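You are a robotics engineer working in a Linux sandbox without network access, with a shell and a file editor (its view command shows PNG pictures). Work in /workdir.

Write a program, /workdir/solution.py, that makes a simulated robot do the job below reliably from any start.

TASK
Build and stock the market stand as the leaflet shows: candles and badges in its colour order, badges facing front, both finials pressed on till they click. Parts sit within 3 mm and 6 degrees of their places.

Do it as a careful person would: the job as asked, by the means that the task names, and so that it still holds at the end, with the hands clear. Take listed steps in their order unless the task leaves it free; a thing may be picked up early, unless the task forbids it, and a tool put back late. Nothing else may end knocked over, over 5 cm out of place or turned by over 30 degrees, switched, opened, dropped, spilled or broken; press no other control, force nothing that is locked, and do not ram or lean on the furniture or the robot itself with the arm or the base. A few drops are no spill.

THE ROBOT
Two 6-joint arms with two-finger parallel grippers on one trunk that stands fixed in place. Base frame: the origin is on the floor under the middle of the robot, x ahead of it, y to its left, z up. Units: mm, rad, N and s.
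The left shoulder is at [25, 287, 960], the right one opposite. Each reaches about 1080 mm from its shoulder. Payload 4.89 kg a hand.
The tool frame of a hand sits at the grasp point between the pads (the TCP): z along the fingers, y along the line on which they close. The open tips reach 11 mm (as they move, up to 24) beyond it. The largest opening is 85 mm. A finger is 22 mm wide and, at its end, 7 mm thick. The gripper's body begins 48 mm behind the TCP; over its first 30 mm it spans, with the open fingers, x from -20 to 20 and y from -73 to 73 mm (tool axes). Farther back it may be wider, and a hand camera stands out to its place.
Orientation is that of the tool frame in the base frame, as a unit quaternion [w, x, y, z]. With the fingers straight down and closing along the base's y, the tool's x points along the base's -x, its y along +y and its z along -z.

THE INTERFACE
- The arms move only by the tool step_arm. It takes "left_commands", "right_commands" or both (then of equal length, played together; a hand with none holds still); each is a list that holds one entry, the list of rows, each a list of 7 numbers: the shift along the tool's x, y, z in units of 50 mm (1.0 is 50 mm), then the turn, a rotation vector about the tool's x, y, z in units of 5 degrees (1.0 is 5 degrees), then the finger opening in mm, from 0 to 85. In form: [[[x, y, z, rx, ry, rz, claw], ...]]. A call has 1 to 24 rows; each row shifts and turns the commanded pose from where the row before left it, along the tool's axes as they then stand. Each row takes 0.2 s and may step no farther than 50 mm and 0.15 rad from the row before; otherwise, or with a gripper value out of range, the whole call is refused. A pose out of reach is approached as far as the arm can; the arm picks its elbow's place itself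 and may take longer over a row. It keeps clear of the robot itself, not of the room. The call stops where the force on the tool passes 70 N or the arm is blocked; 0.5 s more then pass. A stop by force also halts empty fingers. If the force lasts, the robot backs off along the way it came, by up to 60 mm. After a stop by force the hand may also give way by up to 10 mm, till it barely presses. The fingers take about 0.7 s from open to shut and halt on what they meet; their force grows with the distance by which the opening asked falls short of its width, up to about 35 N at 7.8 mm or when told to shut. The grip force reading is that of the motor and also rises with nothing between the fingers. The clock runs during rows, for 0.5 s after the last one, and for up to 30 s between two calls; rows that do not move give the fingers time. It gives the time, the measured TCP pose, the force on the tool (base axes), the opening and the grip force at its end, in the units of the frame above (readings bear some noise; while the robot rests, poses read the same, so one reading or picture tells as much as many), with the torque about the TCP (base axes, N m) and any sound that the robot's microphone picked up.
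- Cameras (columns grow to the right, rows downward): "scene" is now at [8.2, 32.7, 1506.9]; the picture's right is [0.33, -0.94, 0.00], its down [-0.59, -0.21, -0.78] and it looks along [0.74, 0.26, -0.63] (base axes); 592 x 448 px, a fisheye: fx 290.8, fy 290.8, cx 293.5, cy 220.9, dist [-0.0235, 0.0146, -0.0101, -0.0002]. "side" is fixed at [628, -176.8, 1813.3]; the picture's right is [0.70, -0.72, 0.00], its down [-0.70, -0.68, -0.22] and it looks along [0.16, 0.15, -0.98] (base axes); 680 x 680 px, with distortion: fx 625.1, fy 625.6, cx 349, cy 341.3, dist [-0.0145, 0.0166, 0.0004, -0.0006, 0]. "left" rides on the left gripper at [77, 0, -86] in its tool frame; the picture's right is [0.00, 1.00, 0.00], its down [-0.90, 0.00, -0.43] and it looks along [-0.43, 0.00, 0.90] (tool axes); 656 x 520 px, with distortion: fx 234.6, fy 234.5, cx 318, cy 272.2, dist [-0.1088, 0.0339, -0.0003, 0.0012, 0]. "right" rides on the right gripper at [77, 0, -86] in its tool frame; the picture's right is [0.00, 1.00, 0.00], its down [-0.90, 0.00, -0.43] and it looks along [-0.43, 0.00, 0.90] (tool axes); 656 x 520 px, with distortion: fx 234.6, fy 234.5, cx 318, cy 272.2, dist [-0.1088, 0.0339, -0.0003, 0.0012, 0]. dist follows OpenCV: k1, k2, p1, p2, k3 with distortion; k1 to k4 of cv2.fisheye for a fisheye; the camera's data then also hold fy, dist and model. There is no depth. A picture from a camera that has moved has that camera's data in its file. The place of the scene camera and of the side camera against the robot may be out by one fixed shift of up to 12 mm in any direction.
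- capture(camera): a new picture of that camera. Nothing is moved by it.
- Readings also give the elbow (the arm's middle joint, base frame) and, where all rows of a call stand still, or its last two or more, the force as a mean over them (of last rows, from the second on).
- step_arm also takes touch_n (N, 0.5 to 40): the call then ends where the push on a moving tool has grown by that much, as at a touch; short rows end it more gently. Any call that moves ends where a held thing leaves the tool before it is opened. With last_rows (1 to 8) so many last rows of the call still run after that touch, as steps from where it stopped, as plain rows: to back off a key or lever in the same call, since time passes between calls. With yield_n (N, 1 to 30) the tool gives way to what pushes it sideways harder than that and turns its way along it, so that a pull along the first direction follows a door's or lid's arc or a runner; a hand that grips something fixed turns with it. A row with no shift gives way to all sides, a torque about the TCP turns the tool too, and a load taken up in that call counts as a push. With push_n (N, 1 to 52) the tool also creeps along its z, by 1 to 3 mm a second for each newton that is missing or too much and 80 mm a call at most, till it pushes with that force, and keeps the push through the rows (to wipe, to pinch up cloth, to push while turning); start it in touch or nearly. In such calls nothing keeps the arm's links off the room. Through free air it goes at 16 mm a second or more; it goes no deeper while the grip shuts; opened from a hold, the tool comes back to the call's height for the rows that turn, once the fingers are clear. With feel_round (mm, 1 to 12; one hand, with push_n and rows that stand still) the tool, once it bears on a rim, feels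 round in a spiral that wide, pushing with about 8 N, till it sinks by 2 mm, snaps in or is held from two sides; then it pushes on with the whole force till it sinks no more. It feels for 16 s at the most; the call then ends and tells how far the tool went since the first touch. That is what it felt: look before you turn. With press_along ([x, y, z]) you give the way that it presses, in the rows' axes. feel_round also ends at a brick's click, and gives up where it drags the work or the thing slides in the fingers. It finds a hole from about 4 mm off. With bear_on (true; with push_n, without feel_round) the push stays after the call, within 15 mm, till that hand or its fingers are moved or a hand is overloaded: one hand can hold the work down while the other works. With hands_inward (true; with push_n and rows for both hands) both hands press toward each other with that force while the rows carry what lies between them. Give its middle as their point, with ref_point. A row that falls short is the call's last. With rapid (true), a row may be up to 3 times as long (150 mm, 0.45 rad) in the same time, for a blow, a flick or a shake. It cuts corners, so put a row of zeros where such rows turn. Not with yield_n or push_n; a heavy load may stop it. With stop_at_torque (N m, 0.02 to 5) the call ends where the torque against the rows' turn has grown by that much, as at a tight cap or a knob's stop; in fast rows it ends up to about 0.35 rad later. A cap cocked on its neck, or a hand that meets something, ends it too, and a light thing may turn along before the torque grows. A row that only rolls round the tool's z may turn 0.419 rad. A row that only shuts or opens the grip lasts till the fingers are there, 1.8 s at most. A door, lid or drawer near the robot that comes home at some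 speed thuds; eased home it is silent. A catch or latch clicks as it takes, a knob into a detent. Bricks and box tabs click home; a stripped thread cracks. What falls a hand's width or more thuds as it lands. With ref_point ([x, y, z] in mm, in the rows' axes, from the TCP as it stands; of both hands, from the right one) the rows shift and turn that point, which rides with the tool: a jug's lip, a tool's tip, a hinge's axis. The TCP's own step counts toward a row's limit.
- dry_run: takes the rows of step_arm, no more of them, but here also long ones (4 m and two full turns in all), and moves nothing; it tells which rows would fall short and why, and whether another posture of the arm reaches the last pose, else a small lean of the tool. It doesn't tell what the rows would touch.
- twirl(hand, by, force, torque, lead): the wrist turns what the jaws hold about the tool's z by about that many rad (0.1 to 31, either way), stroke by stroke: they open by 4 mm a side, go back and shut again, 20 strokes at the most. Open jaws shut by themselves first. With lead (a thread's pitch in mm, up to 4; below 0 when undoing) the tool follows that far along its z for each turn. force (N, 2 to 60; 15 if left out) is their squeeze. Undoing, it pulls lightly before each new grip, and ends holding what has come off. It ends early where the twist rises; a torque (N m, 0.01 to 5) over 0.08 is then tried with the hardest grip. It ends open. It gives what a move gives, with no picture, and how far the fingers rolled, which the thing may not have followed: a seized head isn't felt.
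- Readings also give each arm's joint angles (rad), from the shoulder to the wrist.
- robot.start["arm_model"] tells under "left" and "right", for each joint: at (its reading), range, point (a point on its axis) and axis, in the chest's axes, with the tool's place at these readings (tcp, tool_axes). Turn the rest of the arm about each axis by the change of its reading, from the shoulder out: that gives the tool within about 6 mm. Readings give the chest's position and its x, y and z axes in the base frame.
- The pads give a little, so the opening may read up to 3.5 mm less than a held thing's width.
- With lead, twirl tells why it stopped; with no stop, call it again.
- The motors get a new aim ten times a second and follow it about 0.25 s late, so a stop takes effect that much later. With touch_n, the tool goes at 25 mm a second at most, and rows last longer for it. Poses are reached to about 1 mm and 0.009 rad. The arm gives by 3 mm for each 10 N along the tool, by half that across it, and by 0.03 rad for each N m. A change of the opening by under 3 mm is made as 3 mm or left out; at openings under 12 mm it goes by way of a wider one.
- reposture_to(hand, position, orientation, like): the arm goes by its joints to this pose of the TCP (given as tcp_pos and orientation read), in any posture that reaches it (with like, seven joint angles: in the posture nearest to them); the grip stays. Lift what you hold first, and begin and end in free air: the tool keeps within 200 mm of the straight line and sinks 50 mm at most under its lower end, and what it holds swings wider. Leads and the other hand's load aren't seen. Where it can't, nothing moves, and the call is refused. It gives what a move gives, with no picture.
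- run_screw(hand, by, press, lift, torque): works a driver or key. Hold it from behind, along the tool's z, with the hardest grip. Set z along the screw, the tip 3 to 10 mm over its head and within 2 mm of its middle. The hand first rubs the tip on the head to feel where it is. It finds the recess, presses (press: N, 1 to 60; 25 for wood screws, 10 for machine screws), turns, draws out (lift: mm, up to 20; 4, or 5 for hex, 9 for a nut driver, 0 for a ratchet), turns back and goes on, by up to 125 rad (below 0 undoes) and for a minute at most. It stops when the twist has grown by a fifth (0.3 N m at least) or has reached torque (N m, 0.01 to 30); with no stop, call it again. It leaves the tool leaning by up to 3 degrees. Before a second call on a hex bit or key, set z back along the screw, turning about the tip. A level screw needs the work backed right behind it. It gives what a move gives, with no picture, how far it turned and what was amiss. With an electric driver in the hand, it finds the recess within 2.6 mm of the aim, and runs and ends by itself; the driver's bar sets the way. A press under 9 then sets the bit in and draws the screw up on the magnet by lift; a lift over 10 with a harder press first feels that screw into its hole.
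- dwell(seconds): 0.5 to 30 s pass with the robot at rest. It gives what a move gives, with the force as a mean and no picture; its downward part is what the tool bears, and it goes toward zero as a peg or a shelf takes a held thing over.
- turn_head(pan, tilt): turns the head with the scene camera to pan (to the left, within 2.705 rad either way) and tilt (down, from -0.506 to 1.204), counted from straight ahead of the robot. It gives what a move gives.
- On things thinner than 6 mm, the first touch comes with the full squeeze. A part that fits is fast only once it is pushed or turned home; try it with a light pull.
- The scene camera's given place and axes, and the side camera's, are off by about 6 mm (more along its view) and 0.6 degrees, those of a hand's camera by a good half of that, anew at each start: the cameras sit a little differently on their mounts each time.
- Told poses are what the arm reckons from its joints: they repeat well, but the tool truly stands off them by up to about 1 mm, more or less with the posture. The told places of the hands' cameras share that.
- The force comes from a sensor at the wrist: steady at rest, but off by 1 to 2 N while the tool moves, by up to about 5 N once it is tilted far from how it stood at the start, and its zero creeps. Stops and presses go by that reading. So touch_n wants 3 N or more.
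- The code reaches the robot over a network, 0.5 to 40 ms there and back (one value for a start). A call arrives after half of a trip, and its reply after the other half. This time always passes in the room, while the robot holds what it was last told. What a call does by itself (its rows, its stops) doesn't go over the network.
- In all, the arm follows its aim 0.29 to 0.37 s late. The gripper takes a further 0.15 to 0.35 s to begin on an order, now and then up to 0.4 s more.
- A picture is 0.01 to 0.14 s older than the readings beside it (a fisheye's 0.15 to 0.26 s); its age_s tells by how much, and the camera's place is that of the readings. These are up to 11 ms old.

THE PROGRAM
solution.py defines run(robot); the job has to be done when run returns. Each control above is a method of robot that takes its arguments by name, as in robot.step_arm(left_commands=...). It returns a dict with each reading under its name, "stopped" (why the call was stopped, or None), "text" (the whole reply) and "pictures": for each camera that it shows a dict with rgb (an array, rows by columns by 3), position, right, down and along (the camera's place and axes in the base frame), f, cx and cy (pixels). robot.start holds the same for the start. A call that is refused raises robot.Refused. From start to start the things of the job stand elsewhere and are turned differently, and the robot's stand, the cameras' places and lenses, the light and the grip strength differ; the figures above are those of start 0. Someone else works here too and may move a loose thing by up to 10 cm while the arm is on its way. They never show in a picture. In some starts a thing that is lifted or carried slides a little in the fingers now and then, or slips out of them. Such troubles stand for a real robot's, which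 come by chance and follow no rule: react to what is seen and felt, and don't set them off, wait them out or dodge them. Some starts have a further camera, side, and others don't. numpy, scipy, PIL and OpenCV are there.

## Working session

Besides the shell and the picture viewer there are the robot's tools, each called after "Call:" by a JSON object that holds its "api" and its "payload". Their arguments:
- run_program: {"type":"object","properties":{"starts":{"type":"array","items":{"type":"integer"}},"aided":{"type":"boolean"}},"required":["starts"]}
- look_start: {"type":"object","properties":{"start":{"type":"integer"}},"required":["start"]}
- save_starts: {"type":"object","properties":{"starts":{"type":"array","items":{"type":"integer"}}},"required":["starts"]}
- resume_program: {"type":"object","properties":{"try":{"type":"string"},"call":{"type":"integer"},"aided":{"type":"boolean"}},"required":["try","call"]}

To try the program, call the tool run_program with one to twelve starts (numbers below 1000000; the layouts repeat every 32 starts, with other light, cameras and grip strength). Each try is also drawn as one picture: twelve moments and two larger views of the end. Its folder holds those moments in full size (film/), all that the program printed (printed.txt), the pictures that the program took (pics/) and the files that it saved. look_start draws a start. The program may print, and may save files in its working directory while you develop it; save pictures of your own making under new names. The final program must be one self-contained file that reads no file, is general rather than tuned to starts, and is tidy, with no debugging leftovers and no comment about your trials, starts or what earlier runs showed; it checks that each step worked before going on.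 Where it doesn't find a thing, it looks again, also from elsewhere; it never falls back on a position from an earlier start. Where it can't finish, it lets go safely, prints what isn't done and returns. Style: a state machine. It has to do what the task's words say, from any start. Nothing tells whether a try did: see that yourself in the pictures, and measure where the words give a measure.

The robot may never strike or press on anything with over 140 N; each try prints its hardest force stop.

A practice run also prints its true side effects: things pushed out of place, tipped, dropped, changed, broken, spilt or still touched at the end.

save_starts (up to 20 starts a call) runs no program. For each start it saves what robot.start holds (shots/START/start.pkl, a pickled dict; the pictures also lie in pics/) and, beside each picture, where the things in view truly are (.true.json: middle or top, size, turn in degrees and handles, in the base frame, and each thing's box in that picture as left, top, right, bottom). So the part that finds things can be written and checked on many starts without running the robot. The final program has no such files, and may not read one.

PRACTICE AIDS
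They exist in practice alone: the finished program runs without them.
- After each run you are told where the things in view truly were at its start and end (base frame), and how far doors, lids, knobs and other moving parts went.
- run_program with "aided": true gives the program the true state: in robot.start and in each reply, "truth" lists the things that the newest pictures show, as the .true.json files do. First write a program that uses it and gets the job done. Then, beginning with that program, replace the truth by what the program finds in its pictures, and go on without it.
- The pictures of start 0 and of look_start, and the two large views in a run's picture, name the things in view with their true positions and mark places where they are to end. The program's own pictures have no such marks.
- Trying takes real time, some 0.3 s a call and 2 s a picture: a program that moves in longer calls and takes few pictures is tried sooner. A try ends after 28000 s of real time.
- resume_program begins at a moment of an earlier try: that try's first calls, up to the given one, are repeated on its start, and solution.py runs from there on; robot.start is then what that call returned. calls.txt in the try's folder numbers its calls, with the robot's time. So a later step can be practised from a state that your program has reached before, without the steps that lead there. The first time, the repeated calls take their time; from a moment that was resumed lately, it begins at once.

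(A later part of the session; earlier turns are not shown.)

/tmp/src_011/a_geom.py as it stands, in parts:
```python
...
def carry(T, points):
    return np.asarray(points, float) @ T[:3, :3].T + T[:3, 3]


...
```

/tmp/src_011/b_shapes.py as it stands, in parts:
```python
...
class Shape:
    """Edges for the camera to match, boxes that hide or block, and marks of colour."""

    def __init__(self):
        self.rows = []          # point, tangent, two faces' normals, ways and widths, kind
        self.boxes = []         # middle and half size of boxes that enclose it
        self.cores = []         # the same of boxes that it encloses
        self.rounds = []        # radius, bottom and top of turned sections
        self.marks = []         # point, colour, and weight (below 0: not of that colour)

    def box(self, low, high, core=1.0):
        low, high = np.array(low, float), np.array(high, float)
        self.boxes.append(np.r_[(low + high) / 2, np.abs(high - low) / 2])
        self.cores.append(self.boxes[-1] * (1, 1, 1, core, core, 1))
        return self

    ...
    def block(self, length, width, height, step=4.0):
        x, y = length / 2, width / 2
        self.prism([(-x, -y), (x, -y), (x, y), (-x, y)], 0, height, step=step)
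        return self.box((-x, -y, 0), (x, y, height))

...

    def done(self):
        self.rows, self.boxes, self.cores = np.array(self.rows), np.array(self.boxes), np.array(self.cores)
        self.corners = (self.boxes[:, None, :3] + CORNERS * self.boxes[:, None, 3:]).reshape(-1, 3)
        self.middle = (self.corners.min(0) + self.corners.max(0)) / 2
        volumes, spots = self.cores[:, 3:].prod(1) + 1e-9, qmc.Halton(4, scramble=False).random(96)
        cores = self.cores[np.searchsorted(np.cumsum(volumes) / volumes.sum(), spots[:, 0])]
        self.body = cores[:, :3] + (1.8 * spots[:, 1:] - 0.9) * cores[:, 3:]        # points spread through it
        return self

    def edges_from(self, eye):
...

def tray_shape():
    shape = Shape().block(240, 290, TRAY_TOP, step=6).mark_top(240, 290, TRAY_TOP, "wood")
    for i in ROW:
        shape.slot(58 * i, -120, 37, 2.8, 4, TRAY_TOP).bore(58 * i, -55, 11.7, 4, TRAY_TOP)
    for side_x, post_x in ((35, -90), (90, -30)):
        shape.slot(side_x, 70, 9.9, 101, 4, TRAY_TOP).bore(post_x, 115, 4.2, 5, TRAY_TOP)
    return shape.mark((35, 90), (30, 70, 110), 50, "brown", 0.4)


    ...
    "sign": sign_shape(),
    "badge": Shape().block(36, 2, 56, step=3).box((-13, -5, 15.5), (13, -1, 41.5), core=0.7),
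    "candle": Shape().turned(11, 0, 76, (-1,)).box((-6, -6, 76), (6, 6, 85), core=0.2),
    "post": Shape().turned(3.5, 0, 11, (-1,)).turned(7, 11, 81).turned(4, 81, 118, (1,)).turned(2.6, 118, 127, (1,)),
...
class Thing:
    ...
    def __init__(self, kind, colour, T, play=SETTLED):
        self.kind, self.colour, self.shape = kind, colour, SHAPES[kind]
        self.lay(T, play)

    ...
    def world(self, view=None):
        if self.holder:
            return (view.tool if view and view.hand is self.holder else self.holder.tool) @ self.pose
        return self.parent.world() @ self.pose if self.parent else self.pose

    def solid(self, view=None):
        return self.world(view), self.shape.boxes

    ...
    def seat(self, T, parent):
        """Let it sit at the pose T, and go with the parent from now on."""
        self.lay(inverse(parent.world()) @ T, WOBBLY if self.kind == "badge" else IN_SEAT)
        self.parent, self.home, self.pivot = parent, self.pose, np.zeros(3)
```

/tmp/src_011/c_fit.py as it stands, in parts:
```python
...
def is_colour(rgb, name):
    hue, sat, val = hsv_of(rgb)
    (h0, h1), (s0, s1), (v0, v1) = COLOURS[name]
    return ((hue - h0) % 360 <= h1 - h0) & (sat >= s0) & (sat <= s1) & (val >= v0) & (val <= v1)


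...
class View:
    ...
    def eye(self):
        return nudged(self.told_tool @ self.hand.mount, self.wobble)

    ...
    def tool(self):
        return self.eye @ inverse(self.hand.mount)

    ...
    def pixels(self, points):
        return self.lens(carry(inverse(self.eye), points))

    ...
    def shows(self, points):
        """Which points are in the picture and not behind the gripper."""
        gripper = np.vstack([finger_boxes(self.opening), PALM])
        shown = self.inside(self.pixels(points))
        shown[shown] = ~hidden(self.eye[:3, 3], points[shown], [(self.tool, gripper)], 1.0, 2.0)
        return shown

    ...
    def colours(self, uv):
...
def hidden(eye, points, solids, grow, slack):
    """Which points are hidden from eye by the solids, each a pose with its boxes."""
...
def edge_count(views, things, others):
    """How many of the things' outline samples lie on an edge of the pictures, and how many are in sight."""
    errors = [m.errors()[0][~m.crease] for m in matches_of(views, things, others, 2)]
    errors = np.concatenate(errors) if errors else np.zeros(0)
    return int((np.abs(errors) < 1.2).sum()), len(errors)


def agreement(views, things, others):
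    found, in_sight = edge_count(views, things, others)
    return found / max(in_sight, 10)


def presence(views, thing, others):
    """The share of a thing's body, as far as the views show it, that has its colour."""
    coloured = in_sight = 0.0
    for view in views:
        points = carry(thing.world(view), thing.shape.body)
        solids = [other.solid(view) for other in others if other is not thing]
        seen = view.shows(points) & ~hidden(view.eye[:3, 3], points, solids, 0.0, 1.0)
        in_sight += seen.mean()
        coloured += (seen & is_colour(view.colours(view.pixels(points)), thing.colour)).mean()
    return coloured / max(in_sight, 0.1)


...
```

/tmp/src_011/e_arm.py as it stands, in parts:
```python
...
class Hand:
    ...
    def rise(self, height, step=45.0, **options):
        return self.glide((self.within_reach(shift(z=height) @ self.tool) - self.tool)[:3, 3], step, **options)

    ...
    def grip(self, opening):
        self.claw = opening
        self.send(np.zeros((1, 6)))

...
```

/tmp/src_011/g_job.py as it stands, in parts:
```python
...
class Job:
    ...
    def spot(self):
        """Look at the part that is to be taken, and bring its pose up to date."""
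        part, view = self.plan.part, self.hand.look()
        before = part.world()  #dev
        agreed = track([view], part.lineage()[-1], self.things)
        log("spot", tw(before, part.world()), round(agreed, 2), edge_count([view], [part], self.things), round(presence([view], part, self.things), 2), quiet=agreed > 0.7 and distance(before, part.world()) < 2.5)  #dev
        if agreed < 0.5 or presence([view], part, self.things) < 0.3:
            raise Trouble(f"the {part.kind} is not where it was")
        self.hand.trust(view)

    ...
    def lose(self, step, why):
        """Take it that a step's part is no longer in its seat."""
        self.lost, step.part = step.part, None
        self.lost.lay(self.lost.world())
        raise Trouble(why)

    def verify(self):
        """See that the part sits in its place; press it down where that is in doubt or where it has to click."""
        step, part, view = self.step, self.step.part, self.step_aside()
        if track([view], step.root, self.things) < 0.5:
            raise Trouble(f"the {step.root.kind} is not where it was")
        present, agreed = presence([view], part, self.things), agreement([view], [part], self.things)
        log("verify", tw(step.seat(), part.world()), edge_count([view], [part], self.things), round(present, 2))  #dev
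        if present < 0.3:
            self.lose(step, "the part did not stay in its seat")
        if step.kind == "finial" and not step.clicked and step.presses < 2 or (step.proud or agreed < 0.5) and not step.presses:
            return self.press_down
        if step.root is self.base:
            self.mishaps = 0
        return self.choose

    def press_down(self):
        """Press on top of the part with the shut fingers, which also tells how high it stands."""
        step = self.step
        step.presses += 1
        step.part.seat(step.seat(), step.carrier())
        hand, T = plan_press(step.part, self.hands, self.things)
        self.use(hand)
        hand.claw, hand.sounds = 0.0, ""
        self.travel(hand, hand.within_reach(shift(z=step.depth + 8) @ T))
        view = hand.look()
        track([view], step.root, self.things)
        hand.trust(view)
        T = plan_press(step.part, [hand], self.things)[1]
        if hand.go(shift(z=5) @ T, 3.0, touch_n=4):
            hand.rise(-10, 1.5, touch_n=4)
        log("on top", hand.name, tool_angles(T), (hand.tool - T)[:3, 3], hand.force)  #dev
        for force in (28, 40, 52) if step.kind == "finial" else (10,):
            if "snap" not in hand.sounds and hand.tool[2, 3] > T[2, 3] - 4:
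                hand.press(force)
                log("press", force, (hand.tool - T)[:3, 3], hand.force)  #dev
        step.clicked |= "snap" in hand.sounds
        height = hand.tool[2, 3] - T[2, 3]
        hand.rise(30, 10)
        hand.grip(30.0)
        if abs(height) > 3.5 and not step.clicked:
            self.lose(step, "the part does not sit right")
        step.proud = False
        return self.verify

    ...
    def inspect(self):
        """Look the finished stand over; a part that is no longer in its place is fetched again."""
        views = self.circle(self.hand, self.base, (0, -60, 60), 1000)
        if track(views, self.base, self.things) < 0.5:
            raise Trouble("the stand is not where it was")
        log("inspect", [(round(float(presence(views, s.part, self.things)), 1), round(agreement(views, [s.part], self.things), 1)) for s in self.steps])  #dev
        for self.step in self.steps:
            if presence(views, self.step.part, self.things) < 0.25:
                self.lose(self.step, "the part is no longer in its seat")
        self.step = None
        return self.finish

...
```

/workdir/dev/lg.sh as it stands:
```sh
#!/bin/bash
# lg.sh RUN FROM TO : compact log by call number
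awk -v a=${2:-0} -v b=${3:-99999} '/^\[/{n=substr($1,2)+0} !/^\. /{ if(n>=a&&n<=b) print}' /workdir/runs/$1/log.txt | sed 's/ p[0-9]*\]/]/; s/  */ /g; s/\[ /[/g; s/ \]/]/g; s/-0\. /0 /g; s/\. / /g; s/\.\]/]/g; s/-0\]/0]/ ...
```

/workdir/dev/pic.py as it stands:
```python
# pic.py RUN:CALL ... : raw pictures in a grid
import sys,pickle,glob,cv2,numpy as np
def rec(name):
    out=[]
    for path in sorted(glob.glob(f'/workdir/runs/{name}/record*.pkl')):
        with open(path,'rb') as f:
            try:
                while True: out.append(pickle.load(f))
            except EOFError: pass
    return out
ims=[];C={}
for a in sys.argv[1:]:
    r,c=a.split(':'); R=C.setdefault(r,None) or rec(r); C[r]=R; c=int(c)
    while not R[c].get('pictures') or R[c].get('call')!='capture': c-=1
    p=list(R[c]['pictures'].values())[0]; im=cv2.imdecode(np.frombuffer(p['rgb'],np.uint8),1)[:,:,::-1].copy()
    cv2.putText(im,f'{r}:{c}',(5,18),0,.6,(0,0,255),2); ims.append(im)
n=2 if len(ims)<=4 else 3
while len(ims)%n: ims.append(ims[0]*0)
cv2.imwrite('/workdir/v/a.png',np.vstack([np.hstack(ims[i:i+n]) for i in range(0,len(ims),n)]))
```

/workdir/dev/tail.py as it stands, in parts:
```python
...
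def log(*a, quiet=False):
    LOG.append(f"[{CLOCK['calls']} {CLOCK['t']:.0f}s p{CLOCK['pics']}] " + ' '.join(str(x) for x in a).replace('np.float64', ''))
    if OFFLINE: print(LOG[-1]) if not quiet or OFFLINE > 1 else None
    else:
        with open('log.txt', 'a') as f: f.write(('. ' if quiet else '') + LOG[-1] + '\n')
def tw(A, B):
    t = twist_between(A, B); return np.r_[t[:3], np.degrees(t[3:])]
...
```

```bash
cd /workdir && bash dev/lg.sh 011_start119 496 700 | head -70; echo; bash dev/lg.sh 011_start121 580 700 | head -50
```

```text
[496 691s] sink 9 [-1.2 0.1 0.3] TOUCH [1.1 1.1 2]
[500 695s] verify [-0.1 0.4 -0.1 0.1 -0.3 -0.3] (118, 122) 1.0
[500 695s] == red finial right [0 8 0] 1.3 base
[509 710s] TROUBLE descend the finial is not where it was
[519 722s] again base [791.5 -112.5 740] 8.8 [-0.8 -0.8 0 0 0 0] 3 0.96
[522 735s] again tray [827 -366.6 740] -92.0 [0.6 -0.1 0 0 0 0] 1 1.0
[529 744s] search [860.4 -277.7 765.3] 0.0 (0, 156)
[536 756s] found [800.6 -339.3 765.4] [0 0 1] [0 1 0]
[536 756s] == red finial right [0 8 0] 1.2 base
[545 767s] grasp 19.2 [0.4 -0.1 0] [-0.5 0.4 0.3]
[550 774s] sight part [-0.5 -0.2 1.1 0 -1 0] (26, 28) root [0.3 0 0.1] 0.81
[552 776s] sight part [-0.1 0 0.1 0 0.2 0] (25, 28) root [0 -0.1 0] 0.77
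[557 783s] sink 9 [0.4 -0.6 1.1] TOUCH [-0.4 -0.1 1.6]
[558 784s] sink 16 [0.8 -0.5 -0.3] [-0.5 0.3 12.2]
[562 788s] verify [0.2 0.3 0.7 0 0.4 0] (48, 52) 1.0
[566 794s] on top right [15 0 0] [0.6 -0.2 0.7] [0.5 0.2 0.8]
[567 796s] > heard: snap
[567 796s] press 28 [0.5 0.8 -1] [0 -0.3 22.3]
[571 799s] verify [0.1 0.3 -0.3 0 -0.2 0] (44, 51) 1.0
[571 799s] == red finial right [0 16 0] 1.5 base
[580 809s] grasp 20.0 [-0.1 -0.3 0] [0 0.1 0.5]
[584 816s] sight part [-0.5 -0.1 0.7 0 -0.7 0] (25, 29) root [-0.7 0.9 0.1] 0.83
[586 818s] sight part [-0.2 -0.1 0.2 0 -0.3 0] (25, 29) root [0.1 0 0] 0.79
[590 823s] sink 9 [0.2 0.1 2.6] TOUCH [0.3 0 1.9]
[591 825s] sink 16 [0.5 0.2 1.8] [0 0.2 14.7]
[595 829s] verify [0.7 0.6 0.1 0.3 0.3 0] (45, 52) 1.0
[599 835s] on top right [15 10 0] [0.2 0.9 0.4] [0.9 0 0.1]
[600 836s] press 28 [-0.3 1.3 -1.6] [-0.2 -0.3 21.9]
[601 838s] press 40 [-0.4 1.4 -1.9] [-0.4 -0.4 37.8]
[602 839s] press 52 [0 1.1 -2.1] [-0.6 -0.5 50.6]
[603 840s] > heard: snap
[607 844s] verify [0.5 0.2 -0.1 0.1 0.2 0] (49, 52) 1.0
[612 851s] on top right [15 10 0] [-0.2 0.3 -0.9] [0.6 -0.4 0]
[613 852s] press 28 [0 0.5 -1.8] [0.5 -0.4 22.1]
[614 853s] press 40 [0 0 -2.2] [-0.2 -0.4 39]
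[615 854s] press 52 [-0.2 0 -2.4] [0 -0.9 51.6]
[620 859s] verify [0.4 0 0.2 0 0 0] (47, 51) 1.0
[627 869s] inspect [(0.9, 0.7), (0.7, 0.6), (1.0, 0.9), (1.0, 0.9), (0.7, 1.0), (0.7, 1.0), (0.7, 0.8), (0.7, 0.8), (0.9, 0.8), (0.9, 0.6), (1.0, 0.8), (1.0, 1.0), (1.0, 0.9), (1.0, 0.9), (1

[583 831s] verify [-0.5 0.2 -0.1 -0.1 -0.1 0] (105, 107) 0.99
[583 831s] == red finial right [0 24 0] 2.2 base
[592 844s] spot [-0.5 0.3 0 0 0 0] 0.52 (0, 49) 0.0
[592 844s] TROUBLE descend the finial is not where it was
[597 850s] again base [733.6 84.3 740] -98.4 [0.3 -0.3 0 0 0 0.1] 1 0.64
[600 855s] again tray [828.8 -204.8 740] -90.1 [0.1 0.3 0 0 0 0] 1 0.99
[607 864s] search [855.2 -125.7 765.6] 0.0 (0, 157)
[618 880s] found [792.8 -111.1 765.7] [0 0 1] [0 1 0]
[618 880s] == red finial right [0 24 0] 2.2 base
[624 888s] spot [0.2 -0.3 0.1 0 0 0] 0.69 (33, 48) 1.0
[627 892s] grasp 20.0 [0.1 0.3 0.1] [-0.2 -0.5 0.2]
[631 898s] sight part [-1.3 0.1 1.2 0 0.5 0] (18, 30) root [-0.5 -0.3 0.1] 0.76
[633 900s] sight part [-0.1 0 -0.1 0 0.5 0] (20, 30) root [0.1 0.1 -0.3] 0.76
[636 906s] sink 9 [0.9 0.2 2.2] TOUCH [0.2 -0.7 0.8]
[637 908s] > heard: snap
[637 908s] sink 16 [0.8 0.3 0.6] [0.1 -0.9 12.4]
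[643 913s] verify [-0.1 0.1 0.3 -0.3 -0.2 0] (44, 49) 1.0
[643 913s] == red finial right [0 8 0] 1.3 base
[652 925s] grasp 20.0 [0.3 0.2 0.3] [-0.3 -0.5 0.5]
[656 932s] sight part [-0.4 0.3 0.9 0 -1.4 0] (31, 31) root [0.1 -0.4 0] 0.89
[658 934s] sight part [-0.1 0 0 0 0 0] (29, 31) root [0 0.2 0] 0.87
[661 938s] sink 9 [0 -0.6 2] TOUCH [0.2 -0.4 1.8]
[662 940s] sink 16 [0.1 -0.7 1.5] [-0.3 -0.2 13.9]
[666 944s] verify [-0.5 0.2 0.8 -0.2 -0.4 0] (46, 52) 1.0
[670 951s] on top right [15 0 0] [-0.1 0.1 0.9] [0.7 0.4 1.6]
[671 952s] > heard: snap
[671 952s] press 28 [0.5 0.4 -0.8] [0.7 -0.1 23.2]
[675 956s] verify [-0.5 0.5 -0.3 0 0.5 0] (43, 52) 1.0
[683 966s] inspect [(0.8, 0.6), (0.8, 0.8), (1.0, 0.9), (0.9, 1.0), (0.3, 0.9), (0.4, 0.8), (0.3, 0.8), (0.4, 0.9), (0.5, 0.5), (1.0, 0.8), (1.0, 0.8), (1.0, 1.0), (1.0, 0.9), (1.0, 1.0), (0
```

```bash
cd /workdir && for s in 112 114 115 118 123; do echo == $s; awk '/== red finial/{f=1} f' runs/011_start$s/log.txt | grep -v 'state\|^\. \|sight\|grasp' | cut -c1-230| sed 's/; the commanded.*//'; done
```

```text
== 112
[531 776s p114] == red finial right [ 0. 32.  0.] 2.6 base
[554 812s p118] sink 9 [-0.2  0.2 -0.6] TOUCH [ 0.1 -0.1  1.4]
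[555 814s p118] sink 16 [-0.3  0.4 -0.9]  [0.  0.2 9.7]
[559 818s p119] verify [-0.1 -0.3  0.3  0.2 -0.3  0. ] (34, 50) 1.0
[567 834s p120] on top left [ 0. -0.  0.] [-0.1 -1.2  1. ] [0.2 0.3 0.9]
[568 835s p120] > heard: snap
[568 835s p120] press 28 [ 0.5 -1.2 -1. ] [-0.3  0.7 22.9]
[572 839s p121] verify [-0.1  0.1  0.2  0.2  0.2  0. ] (42, 51) 1.0
[572 839s p121] == red finial right [ 0. 16.  0.] 1.6 base
[592 869s p125] > heard: snap
[592 869s p125] sink 9 [-0.1  0.3  0.1] TOUCH [0.2 0.4 0.9]
[596 873s p126] verify [ 0.  -0.3 -0.4 -0.2  0.   0. ] (48, 51) 1.0
[604 884s p129] inspect [(0.7, 0.5), (0.7, 0.6), (1.0, 0.9), (1.0, 0.8), (0.3, 0.7), (0.3, 0.6), (0.3, 0.7), (0.3, 0.7), (0.6, 0.5), (0.9, 0.5), (1.0, 0.7), (1.0, 0.9), (0.9, 0.8), (1.0, 1.0), (0.9, 1.0), (1.0, 0.8), (1.0, 0.8)]
== 114
[472 650s p101] == red finial right [ 0. 24.  0.] 2.1 base
[494 683s p105] > heard: snap
[494 683s p105] sink 9 [-0.   0.4  0.6] TOUCH [-0.1  0.   0. ]
[498 686s p106] verify [ 0.1  0.1 -0.1 -0.2 -0.3 -0. ] (45, 50) 1.0
[498 686s p106] == red finial right [0. 8. 0.] 1.3 base
[515 710s p110] sink 9 [ 0.  -0.3  1.6] TOUCH [ 0.3 -0.3  1.2]
[516 712s p110] sink 16 [ 0.1 -0.6  1.1]  [ 0.  -0.8 12.6]
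[520 716s p111] verify [-0.1  0.   0.3  0.2 -0.2 -0. ] (47, 52) 1.0
[524 723s p112] on top right [15. -0.  0.] [-0.1  0.5  1.9] [-1.1  0.8  1.7]
[525 724s p112] > heard: snap
[525 724s p112] press 28 [0.  0.4 0.2] [-0.9  0.  22. ]
[529 728s p113] verify [ 0.1  0.3 -0.9 -0.1  0.5  0. ] (42, 52) 1.0
[536 737s p116] inspect [(0.6, 0.7), (0.8, 0.7), (1.0, 0.9), (1.0, 1.0), (0.3, 0.9), (0.4, 0.8), (0.3, 0.7), (0.4, 0.8), (0.7, 0.7), (1.0, 0.9), (1.0, 0.8), (1.0, 0.9), (0.9, 0.9), (1.0, 1.0), (0.9, 1.0), (1.0, 0.8), (1.0, 0.9)]
== 115
[455 625s p101] == red finial right [0. 8. 0.] 1.3 base
[475 651s p105] > heard: snap
[475 651s p105] sink 9 [ 1.  -0.2  0.7] TOUCH [-0.8  0.1  1.4]
[479 654s p106] verify [-0.5 -0.4 -0.8  0.1 -0.4 -0. ] (48, 52) 1.0
[479 654s p106] == red finial right [0. 8. 0.] 1.2 base
[499 680s p110] sink 9 [-0.3  0.2  2.4] TOUCH [1.2 0.2 2. ]
[500 682s p110] > heard: snap
[500 682s p110] sink 16 [-0.5  0.6 -1.2]  [-0.1 -0.2 12.2]
[504 686s p111] verify [ 0.3 -0.5  0.3  0.2 -0.3 -0. ] (48, 52) 1.0
[512 696s p114] inspect [(0.8, 0.7), (0.9, 0.7), (1.0, 1.0), (1.0, 1.0), (0.4, 0.8), (0.3, 0.8), (0.4, 0.8), (0.4, 1.0), (0.7, 0.6), (1.0, 0.9), (0.9, 0.7), (1.0, 0.9), (1.0, 0.8), (1.0, 0.9), (0.9, 1.0), (1.0, 0.8), (1.0, 0.8)]
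== 118
[588 806s p112] == red finial right [0. 8. 0.] 1.3 base
[607 835s p116] sink 9 [ 0.2 -0.3  1.1] TOUCH [0.4 0.2 1.2]
[608 837s p116] sink 16 [0.2 0.8 0.7]  [ 0.7  0.1 13. ]
[614 843s p117] verify [-0.2  0.8  0.5 -0.3  0.2  0. ] (47, 52) 1.0
[618 849s p118] on top right [30. -0.  0.] [ 0.7 -0.   2.1] [-0.5 -0.5  1.9]
[619 850s p118] > heard: snap
[619 850s p118] press 28 [1.7 0.3 0.4] [-0.9 -1.7 22.5]
[623 854s p119] verify [-0.4  0.7 -0.3  0.1 -0.2 -0. ] (43, 51) 1.0
[623 854s p119] == red finial right [ 0. 24.  0.] 2.1 base
[642 880s p123] sink 9 [0.1 0.8 1.6] TOUCH [-0.1  0.2  2.2]
[643 882s p123] sink 16 [0.3 0.5 1.2]  [ 0.4  0.1 12.8]
[647 886s p124] verify [ 0.4  0.6  0.9  0.1 -0.   0. ] (46, 49) 1.0
[655 901s p125] on top left [-15.   5.  -0.] [ 0.4 -1.2  2.2] [-0.2  1.2  1. ]
[656 902s p125] > heard: snap
[656 902s p125] press 28 [ 0.5 -1.4  0.2] [-0.6  1.8 21.3]
[660 906s p126] verify [ 0.   0.5 -0.8 -0.8  0.4 -0. ] (48, 52) 1.0
[667 915s p129] inspect [(0.8, 0.7), (0.7, 0.7), (1.0, 1.0), (1.0, 1.0), (0.6, 0.9), (0.6, 0.9), (0.5, 0.9), (0.6, 0.8), (1.0, 0.9), (1.0, 0.9), (1.0, 0.7), (1.0, 1.0), (1.0, 0.9), (0.9, 0.9), (1.0, 0.9), (1.0, 0.9), (1.0, 0.8)]
== 123
[482 699s p103] == red finial right [ 0. 16.  0.] 1.6 base
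[504 731s p107] sink 9 [0.1 0.2 1.5] TOUCH [-0.1 -0.1  1. ]
[505 733s p107] sink 16 [0.3 0.2 1.1]  [-0.1  0.1 12.3]
[509 738s p108] verify [-0.5 -0.4 -0.1  0.2 -0.1 -0. ] (44, 52) 1.0
[514 745s p109] on top right [15. -0.  0.] [0.5 0.5 2.5] [ 0.9 -0.6  0.8]
[515 747s p109] > heard: snap
[515 747s p109] press 28 [-0.  -0.1  0.8] [ 1.1 -0.8 21.7]
[519 751s p110] verify [ 0.5 -0.2 -0.7 -0.1 -0.2  0. ] (41, 52) 1.0
[519 751s p110] == red finial right [0. 8. 0.] 1.5 base
[537 778s p114] sink 9 [0.1 0.4 0.7] TOUCH [0.3 0.3 0.9]
[538 779s p114] sink 16 [-0.9  0.9  0.2]  [ 0.4  0.1 13.6]
[542 784s p115] verify [-0.1 -0.2  0.2  0.2 -0.2  0. ] (45, 52) 1.0
[550 798s p116] on top left [-15.  -0.   0.] [ 0.  -1.1  0.6] [-0.2 -0.2  1.3]
[551 800s p116] > heard: snap
[551 800s p116] press 28 [ 1.2 -1.  -1.4] [-0.4  0.3 23.5]
[555 804s p117] verify [-0.1  0.1 -0.6 -0.2  0.4  0. ] (42, 51) 1.0
[562 813s p120] inspect [(0.5, 0.7), (0.4, 0.7), (1.0, 1.0), (1.0, 0.9), (0.6, 0.8), (0.7, 0.8), (0.6, 0.7), (0.7, 0.9), (0.8, 0.6), (1.0, 0.8), (1.0, 0.8), (1.0, 0.9), (0.9, 0.9), (1.0, 0.9), (1.0, 0.9), (1.0, 0.7), (1.0, 0.9)]
```

View /workdir/runs/011_start114/film.png

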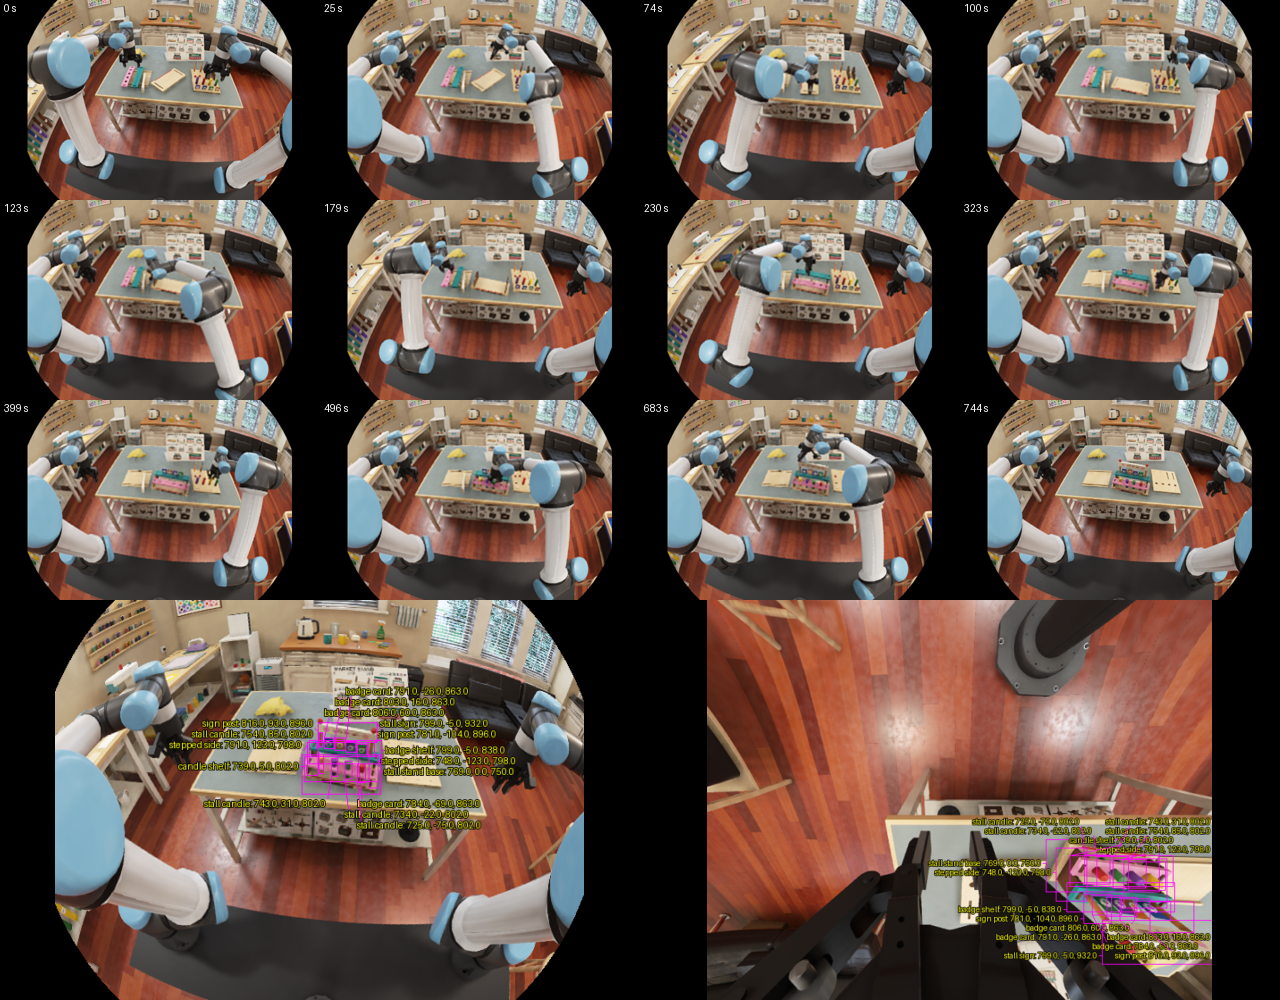

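```bash
cd /workdir && python dev/pic.py 011_start114:532 011_start114:536 011_start112:604 011_start115:512 011_start123:562 011_start119:627
```

```text
(no output)
```

View /workdir/v/a.png

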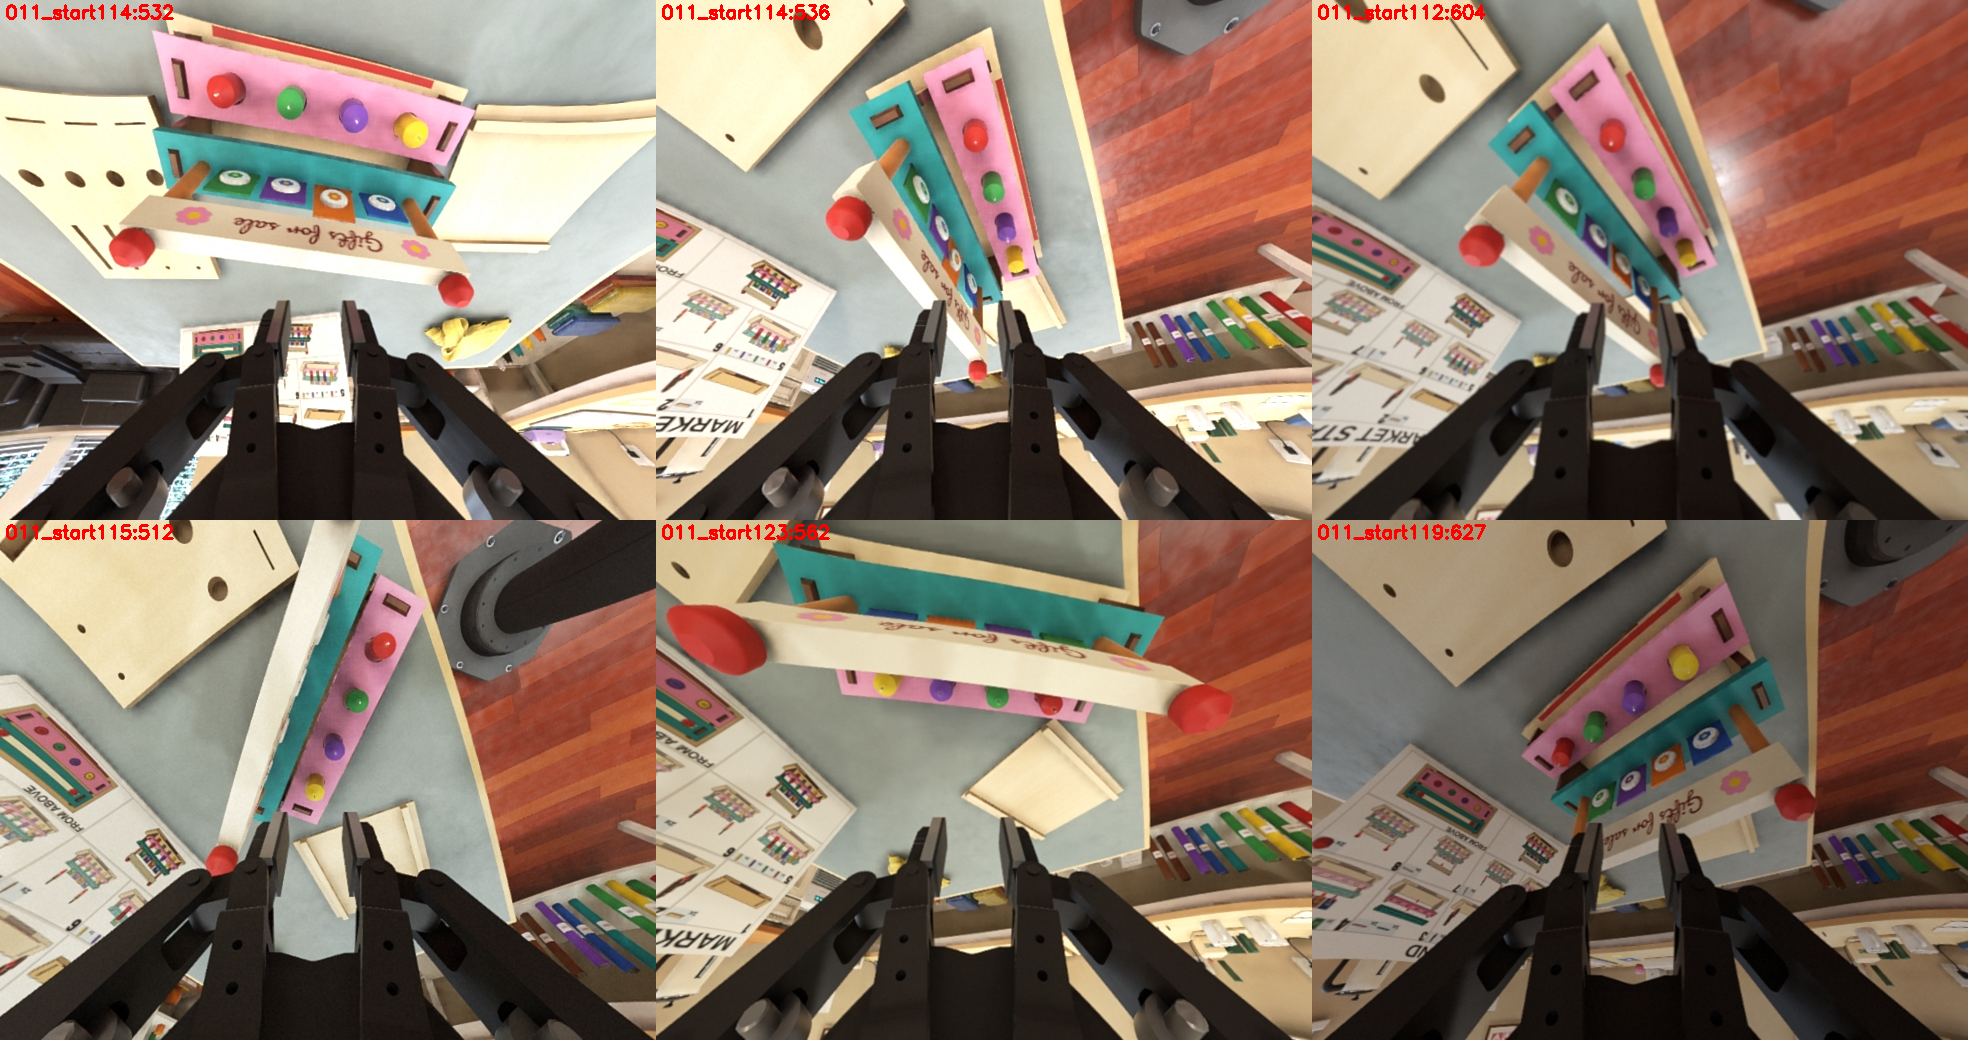

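```bash
cd /workdir && for s in 112 114 115 117 120 121 122 123; do echo == $s; awk '/== pink/{exit} /slide to|slid |again|TROUBLE|search|found|grasp.*base|> /' runs/011_start$s/log.txt | grep -v 'state\|touch' | cut -c1-200| sed 's/; the commanded.*//; s/  */ /g'; done
```

```text
== 112
[36 48s p12] slide to [742.9 146.3 740. ] -72 left 34.0
[47 78s p14] slid None [1.8 0.4 0.7] 22.0 [-0.6 -0.2 -0.9]
[53 86s p15] again base [752.4 150. 740. ] -76.6 [-1.2 6.1 0. -0. -0. -3. ] 1 0.85
[53 86s p15] slide to [712.4 130. 740. ] -87 right 18.1
[66 107s p17] slid None [2.3 1.7 0.2] 20.0 [ 0.7 -0.6 0.9]
[72 116s p18] again base [716.4 129.9 740. ] -87.0 [-0.2 3.2 0. 0. 0. 0.1] 1 0.95
[75 120s p19] TROUBLE approach the side is not where it was
[78 126s p20] again base [717.2 129.7 740. ] -87.0 [0.2 0.8 0. 0. 0. 0. ] 1 0.96
[80 129s p21] again tray [ 892.4 -166.8 740. ] -91.5 [ 8.5 0.7 -0. 0. 0. -0.4] 1 0.97
[87 140s p24] search [ 959.8 -258.5 793.7] 1.0 (328, 368)
== 114
[38 48s p12] slide to [771.3 -1. 740. ] -99 left 17.7
[51 82s p14] slid None [ 0.5 -0.4 0. ] 20.3 [-1.7 0.9 0.7]
[56 88s p15] again base [769.4 1. 740. ] -99.7 [-0.9 -5.1 -0. 0. 0. -0.1] 1 1.0
== 115
[36 48s p12] slide to [740.6 -95.5 740. ] -142 left 13.2
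[46 70s p14] slid None [1.8 0.2 0.2] 20.1 [-0.6 0.7 -0.1]
[51 77s p15] again base [741.9 -95.6 740. ] -142.8 [-0.3 -1.7 -0. 0. -0. -0.2] 1 0.97
== 117
[37 51s p12] slide to [750.9 -23.4 740. ] -9 right 12.4
[49 80s p14] slid None [-0.1 1.1 -0.5] 20.5 [-0.4 1.1 -0.3]
[54 89s p15] again base [751.8 -21.3 740. ] -8.5 [1.7 1.6 0. 0. 0. 0.4] 1 0.99
== 120
[36 47s p12] slide to [731.5 81.3 740. ] -93 left 23.8
[47 78s p14] slid None [ 0.4 0.8 -0.2] 20.4 [-1.2 -1.4 -0.3]
[52 85s p15] again base [732.3 79.6 740. ] -93.8 [ 0.2 -2.3 -0. 0. 0. -0.4] 1 0.94
== 121
[37 48s p12] slide to [738. 82.8 740. ] -98 left 21.6
[49 85s p14] slid None [ 0.8 0.7 -0.1] 20.3 [0.6 0.4 1.9]
[54 91s p15] again base [734.2 84.5 740. ] -98.3 [-0.5 -5.4 -0. 0. 0. 0.2] 1 0.97
== 122
[37 49s p12] slide to [771.1 30. 740. ] -92 right 21.1
[46 69s p14] TROUBLE descend the base is not where it was
[56 82s p17] again base [843.1 74.4 740. ] -169.0 [45.4 -8.1 -0. 0. 0. 0. ] 3 1.0
[56 82s p17] slide to [783.1 34.4 740. ] -79 right 24.3
[67 105s p19] slid None [ 1.7 -0.4 -0.4] 23.2 [ 0.1 -0.5 1. ]
[72 111s p20] again base [794.1 33.8 740. ] -86.3 [ 2. 8.2 0. -0. 0. -6.2] 1 0.94
== 123
[35 47s p12] slide to [739.4 73.7 740. ] 142 right 25.4
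[48 74s p14] slid None [ 0.9 -2.7 0.4] 19.8 [-0.6 0.8 0.1]
[53 81s p15] again base [738.5 73.5 740. ] 142.4 [-0.1 2.5 0. 0. 0. -0. ] 1 0.99
```

```bash
cd /workdir && python - <<'E'
import re
def sub(f,a,b,n=1):
    s=open(f).read(); assert s.count(a)>=1,(f,a); assert n==0 or s.count(a)==n,(f,a,s.count(a)); open(f,'w').write(s.replace(a,b))
# presence
sub('src/c_fit.py','''def presence(views, thing, others):
    """The share of a thing's body, as far as the views show it, that has its colour."""
    coloured = in_sight = 0.0
    for view in views:
        points = carry(thing.world(view), thing.shape.body)
        solids = [other.solid(view) for other in others if other is not thing]
        seen = view.shows(points) & ~hidden(view.eye[:3, 3], points, solids, 0.0, 1.0)
        in_sight += seen.mean()
        coloured += (seen & is_colour(view.colours(view.pixels(points)), thing.colour)).mean()
    return coloured / max(in_sight, 0.1)
''','''def presence(views, thing, others, unseen=0.0):
    """The share of a thing's body that has its colour, as far as the views show it other than edge-on."""
    coloured = in_sight = 0.0
    for view in views:
        points = carry(thing.world(view), thing.shape.body)
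        uv, solids = view.pixels(points), [other.solid(view) for other in others if other is not thing]
        if np.linalg.eigvalsh(np.cov(uv.T))[0] > 1.5:
            seen = view.shows(points) & ~hidden(view.eye[:3, 3], points, solids, 0.0, 1.0)
            in_sight += seen.mean()
            coloured += (seen & is_colour(view.colours(uv), thing.colour)).mean()
    return coloured / in_sight if in_sight > 0.1 else unseen


def is_missing(views, thing, others):
    return presence(views, thing, others, unseen=1.0) < 0.3
''')
sub('src/g_job.py','presence([view], part, self.things) < 0.3:\n            raise','is_missing([view], part, self.things):\n            raise')
sub('src/g_job.py','''        present, agreed = presence([view], part, self.things), agreement([view], [part], self.things)
        log("verify", tw(step.seat(), part.world()), edge_count([view], [part], self.things), round(present, 2))  #dev
        if present < 0.3:
            self.lose(step, "the part did not stay in its seat")
        if step.kind == "finial" and not step.clicked and step.presses < 2 or (step.proud or agreed < 0.5) and not step.presses:
''','''        log("verify", tw(step.seat(), part.world()), edge_count([view], [part], self.things), round(presence([view], part, self.things, -1), 2))  #dev
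        if is_missing([view], part, self.things):
            self.lose(step, "the part did not stay in its seat")
        doubtful = step.proud or agreement([view], [part], self.things) < 0.5
        if step.presses < (2 if step.kind == "finial" and not step.clicked else 1 if doubtful else 0):
''')
sub('src/g_job.py','if presence(views, self.step.part, self.things) < 0.25:','if is_missing(views, self.step.part, self.things):')
sub('src/g_job.py','''        step.clicked |= "snap" in hand.sounds
        height = hand.tool[2, 3] - T[2, 3]
        hand.rise(30, 10)
        hand.grip(30.0)
''','''        height = hand.tool[2, 3] - T[2, 3]
        hand.rise(30, 10)
        hand.grip(30.0)
        step.clicked |= "snap" in hand.sounds
''')
# badge body
sub('src/b_shapes.py','''    def done(self):''','''    def done(self):''')
sub('src/b_shapes.py','''        self.body = cores[:, :3] + (1.8 * spots[:, 1:] - 0.9) * cores[:, 3:]        # points spread through it
''','''        body = cores[:, :3] + (1.8 * spots[:, 1:] - 0.9) * cores[:, 3:]
        self.body = body[self.is_plain(body)][:96]
''')
sub('src/b_shapes.py','random(96)','random(200)')
sub('src/b_shapes.py','''        self.marks = []         # point, colour, and weight (below 0: not of that colour)
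''','''        self.marks = []         # point, colour, and weight (below 0: not of that colour)
        self.body = None        # points spread through where it shows its own colour
        self.is_plain = is_plain
''')
sub('src/b_shapes.py','''    def __init__(self):
        self.rows''','''    def __init__(self, is_plain=lambda points: slice(None)):
        self.rows''')
sub('src/b_shapes.py','''    "badge": Shape().block(36, 2, 56, step=3).box((-13, -5, 15.5), (13, -1, 41.5), core=0.7),
''','''    "badge": badge_shape(),
''')
sub('src/b_shapes.py','''def tray_shape():''','''def badge_shape():
    """A coloured card with a white button on its front."""
    shape = Shape(lambda points: np.hypot(points[:, 0], points[:, 2] - 28.5) > 15.5)
    return shape.block(36, 2, 56, step=3).box((-13, -5, 15.5), (13, -1, 41.5), core=0.7)


def tray_shape():''')
E
grep -n "shape.body\|\.body" src/*.py; sed -n 1,84p src/a_geom.py
```

```text
src/b_shapes.py:18:        self.body = None        # points spread through where it shows its own colour
src/b_shapes.py:99:        self.body = body[self.is_plain(body)][:96]
src/c_fit.py:239:        points = carry(thing.world(view), thing.shape.body)
src/d_find.py:150:    body = part.shape.body[:48] - part.shape.middle
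import copy
import itertools

import cv2
import numpy as np
from scipy.ndimage import distance_transform_edt, gaussian_filter1d
from scipy.spatial.transform import Rotation
from scipy.stats import qmc

# ---------------------------------------------------------------------------
# Geometry helpers (mm; poses are 4 x 4 matrices)
# ---------------------------------------------------------------------------

EX, EY, EZ = np.eye(3)


def unit(v):
    v = np.asarray(v, float)
    return v / np.maximum(np.linalg.norm(v, axis=-1, keepdims=True), 1e-9)


def pose(position=(0, 0, 0), axes=None):
    T = np.eye(4)
    T[:3, 3] = position
    if axes is not None:
        T[:3, :3] = axes
    return T


def shift(x=0.0, y=0.0, z=0.0):
    return pose((x, y, z))


def spin(vector):
    """Rotation matrix of a rotation vector in rad."""
    return cv2.Rodrigues(np.asarray(vector, float))[0]


def turn(axis, degrees):
    return pose(axes=spin(np.asarray(axis, float) * np.radians(degrees)))


def rotvec(R):
    return Rotation.from_matrix(R[:3, :3]).as_rotvec()


def inverse(T):
    return pose(-T[:3, :3].T @ T[:3, 3], T[:3, :3].T)


def carry(T, points):
    return np.asarray(points, float) @ T[:3, :3].T + T[:3, 3]


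def nudged(T, twist):
    """T shifted and turned by a small twist given in its own axes."""
    return T @ pose(twist[:3], spin(twist[3:]))


def twist_between(A, B):
    D = inverse(A) @ B
    return np.r_[D[:3, 3], rotvec(D)]


def distance(A, B):
    return float(np.linalg.norm(A[:3, 3] - B[:3, 3]))


def angle(A, B):
    return float(np.degrees(np.linalg.norm(rotvec(A[:3, :3].T @ B[:3, :3]))))


def yaw_of(T):
    return float(np.degrees(np.arctan2(T[1, 0], T[0, 0])))


def lean_of(T):
    return float(np.degrees(np.arccos(np.clip(T[2, 2], -1, 1))))


def at_height(T, z):
    return pose((T[0, 3], T[1, 3], z), T[:3, :3])
```

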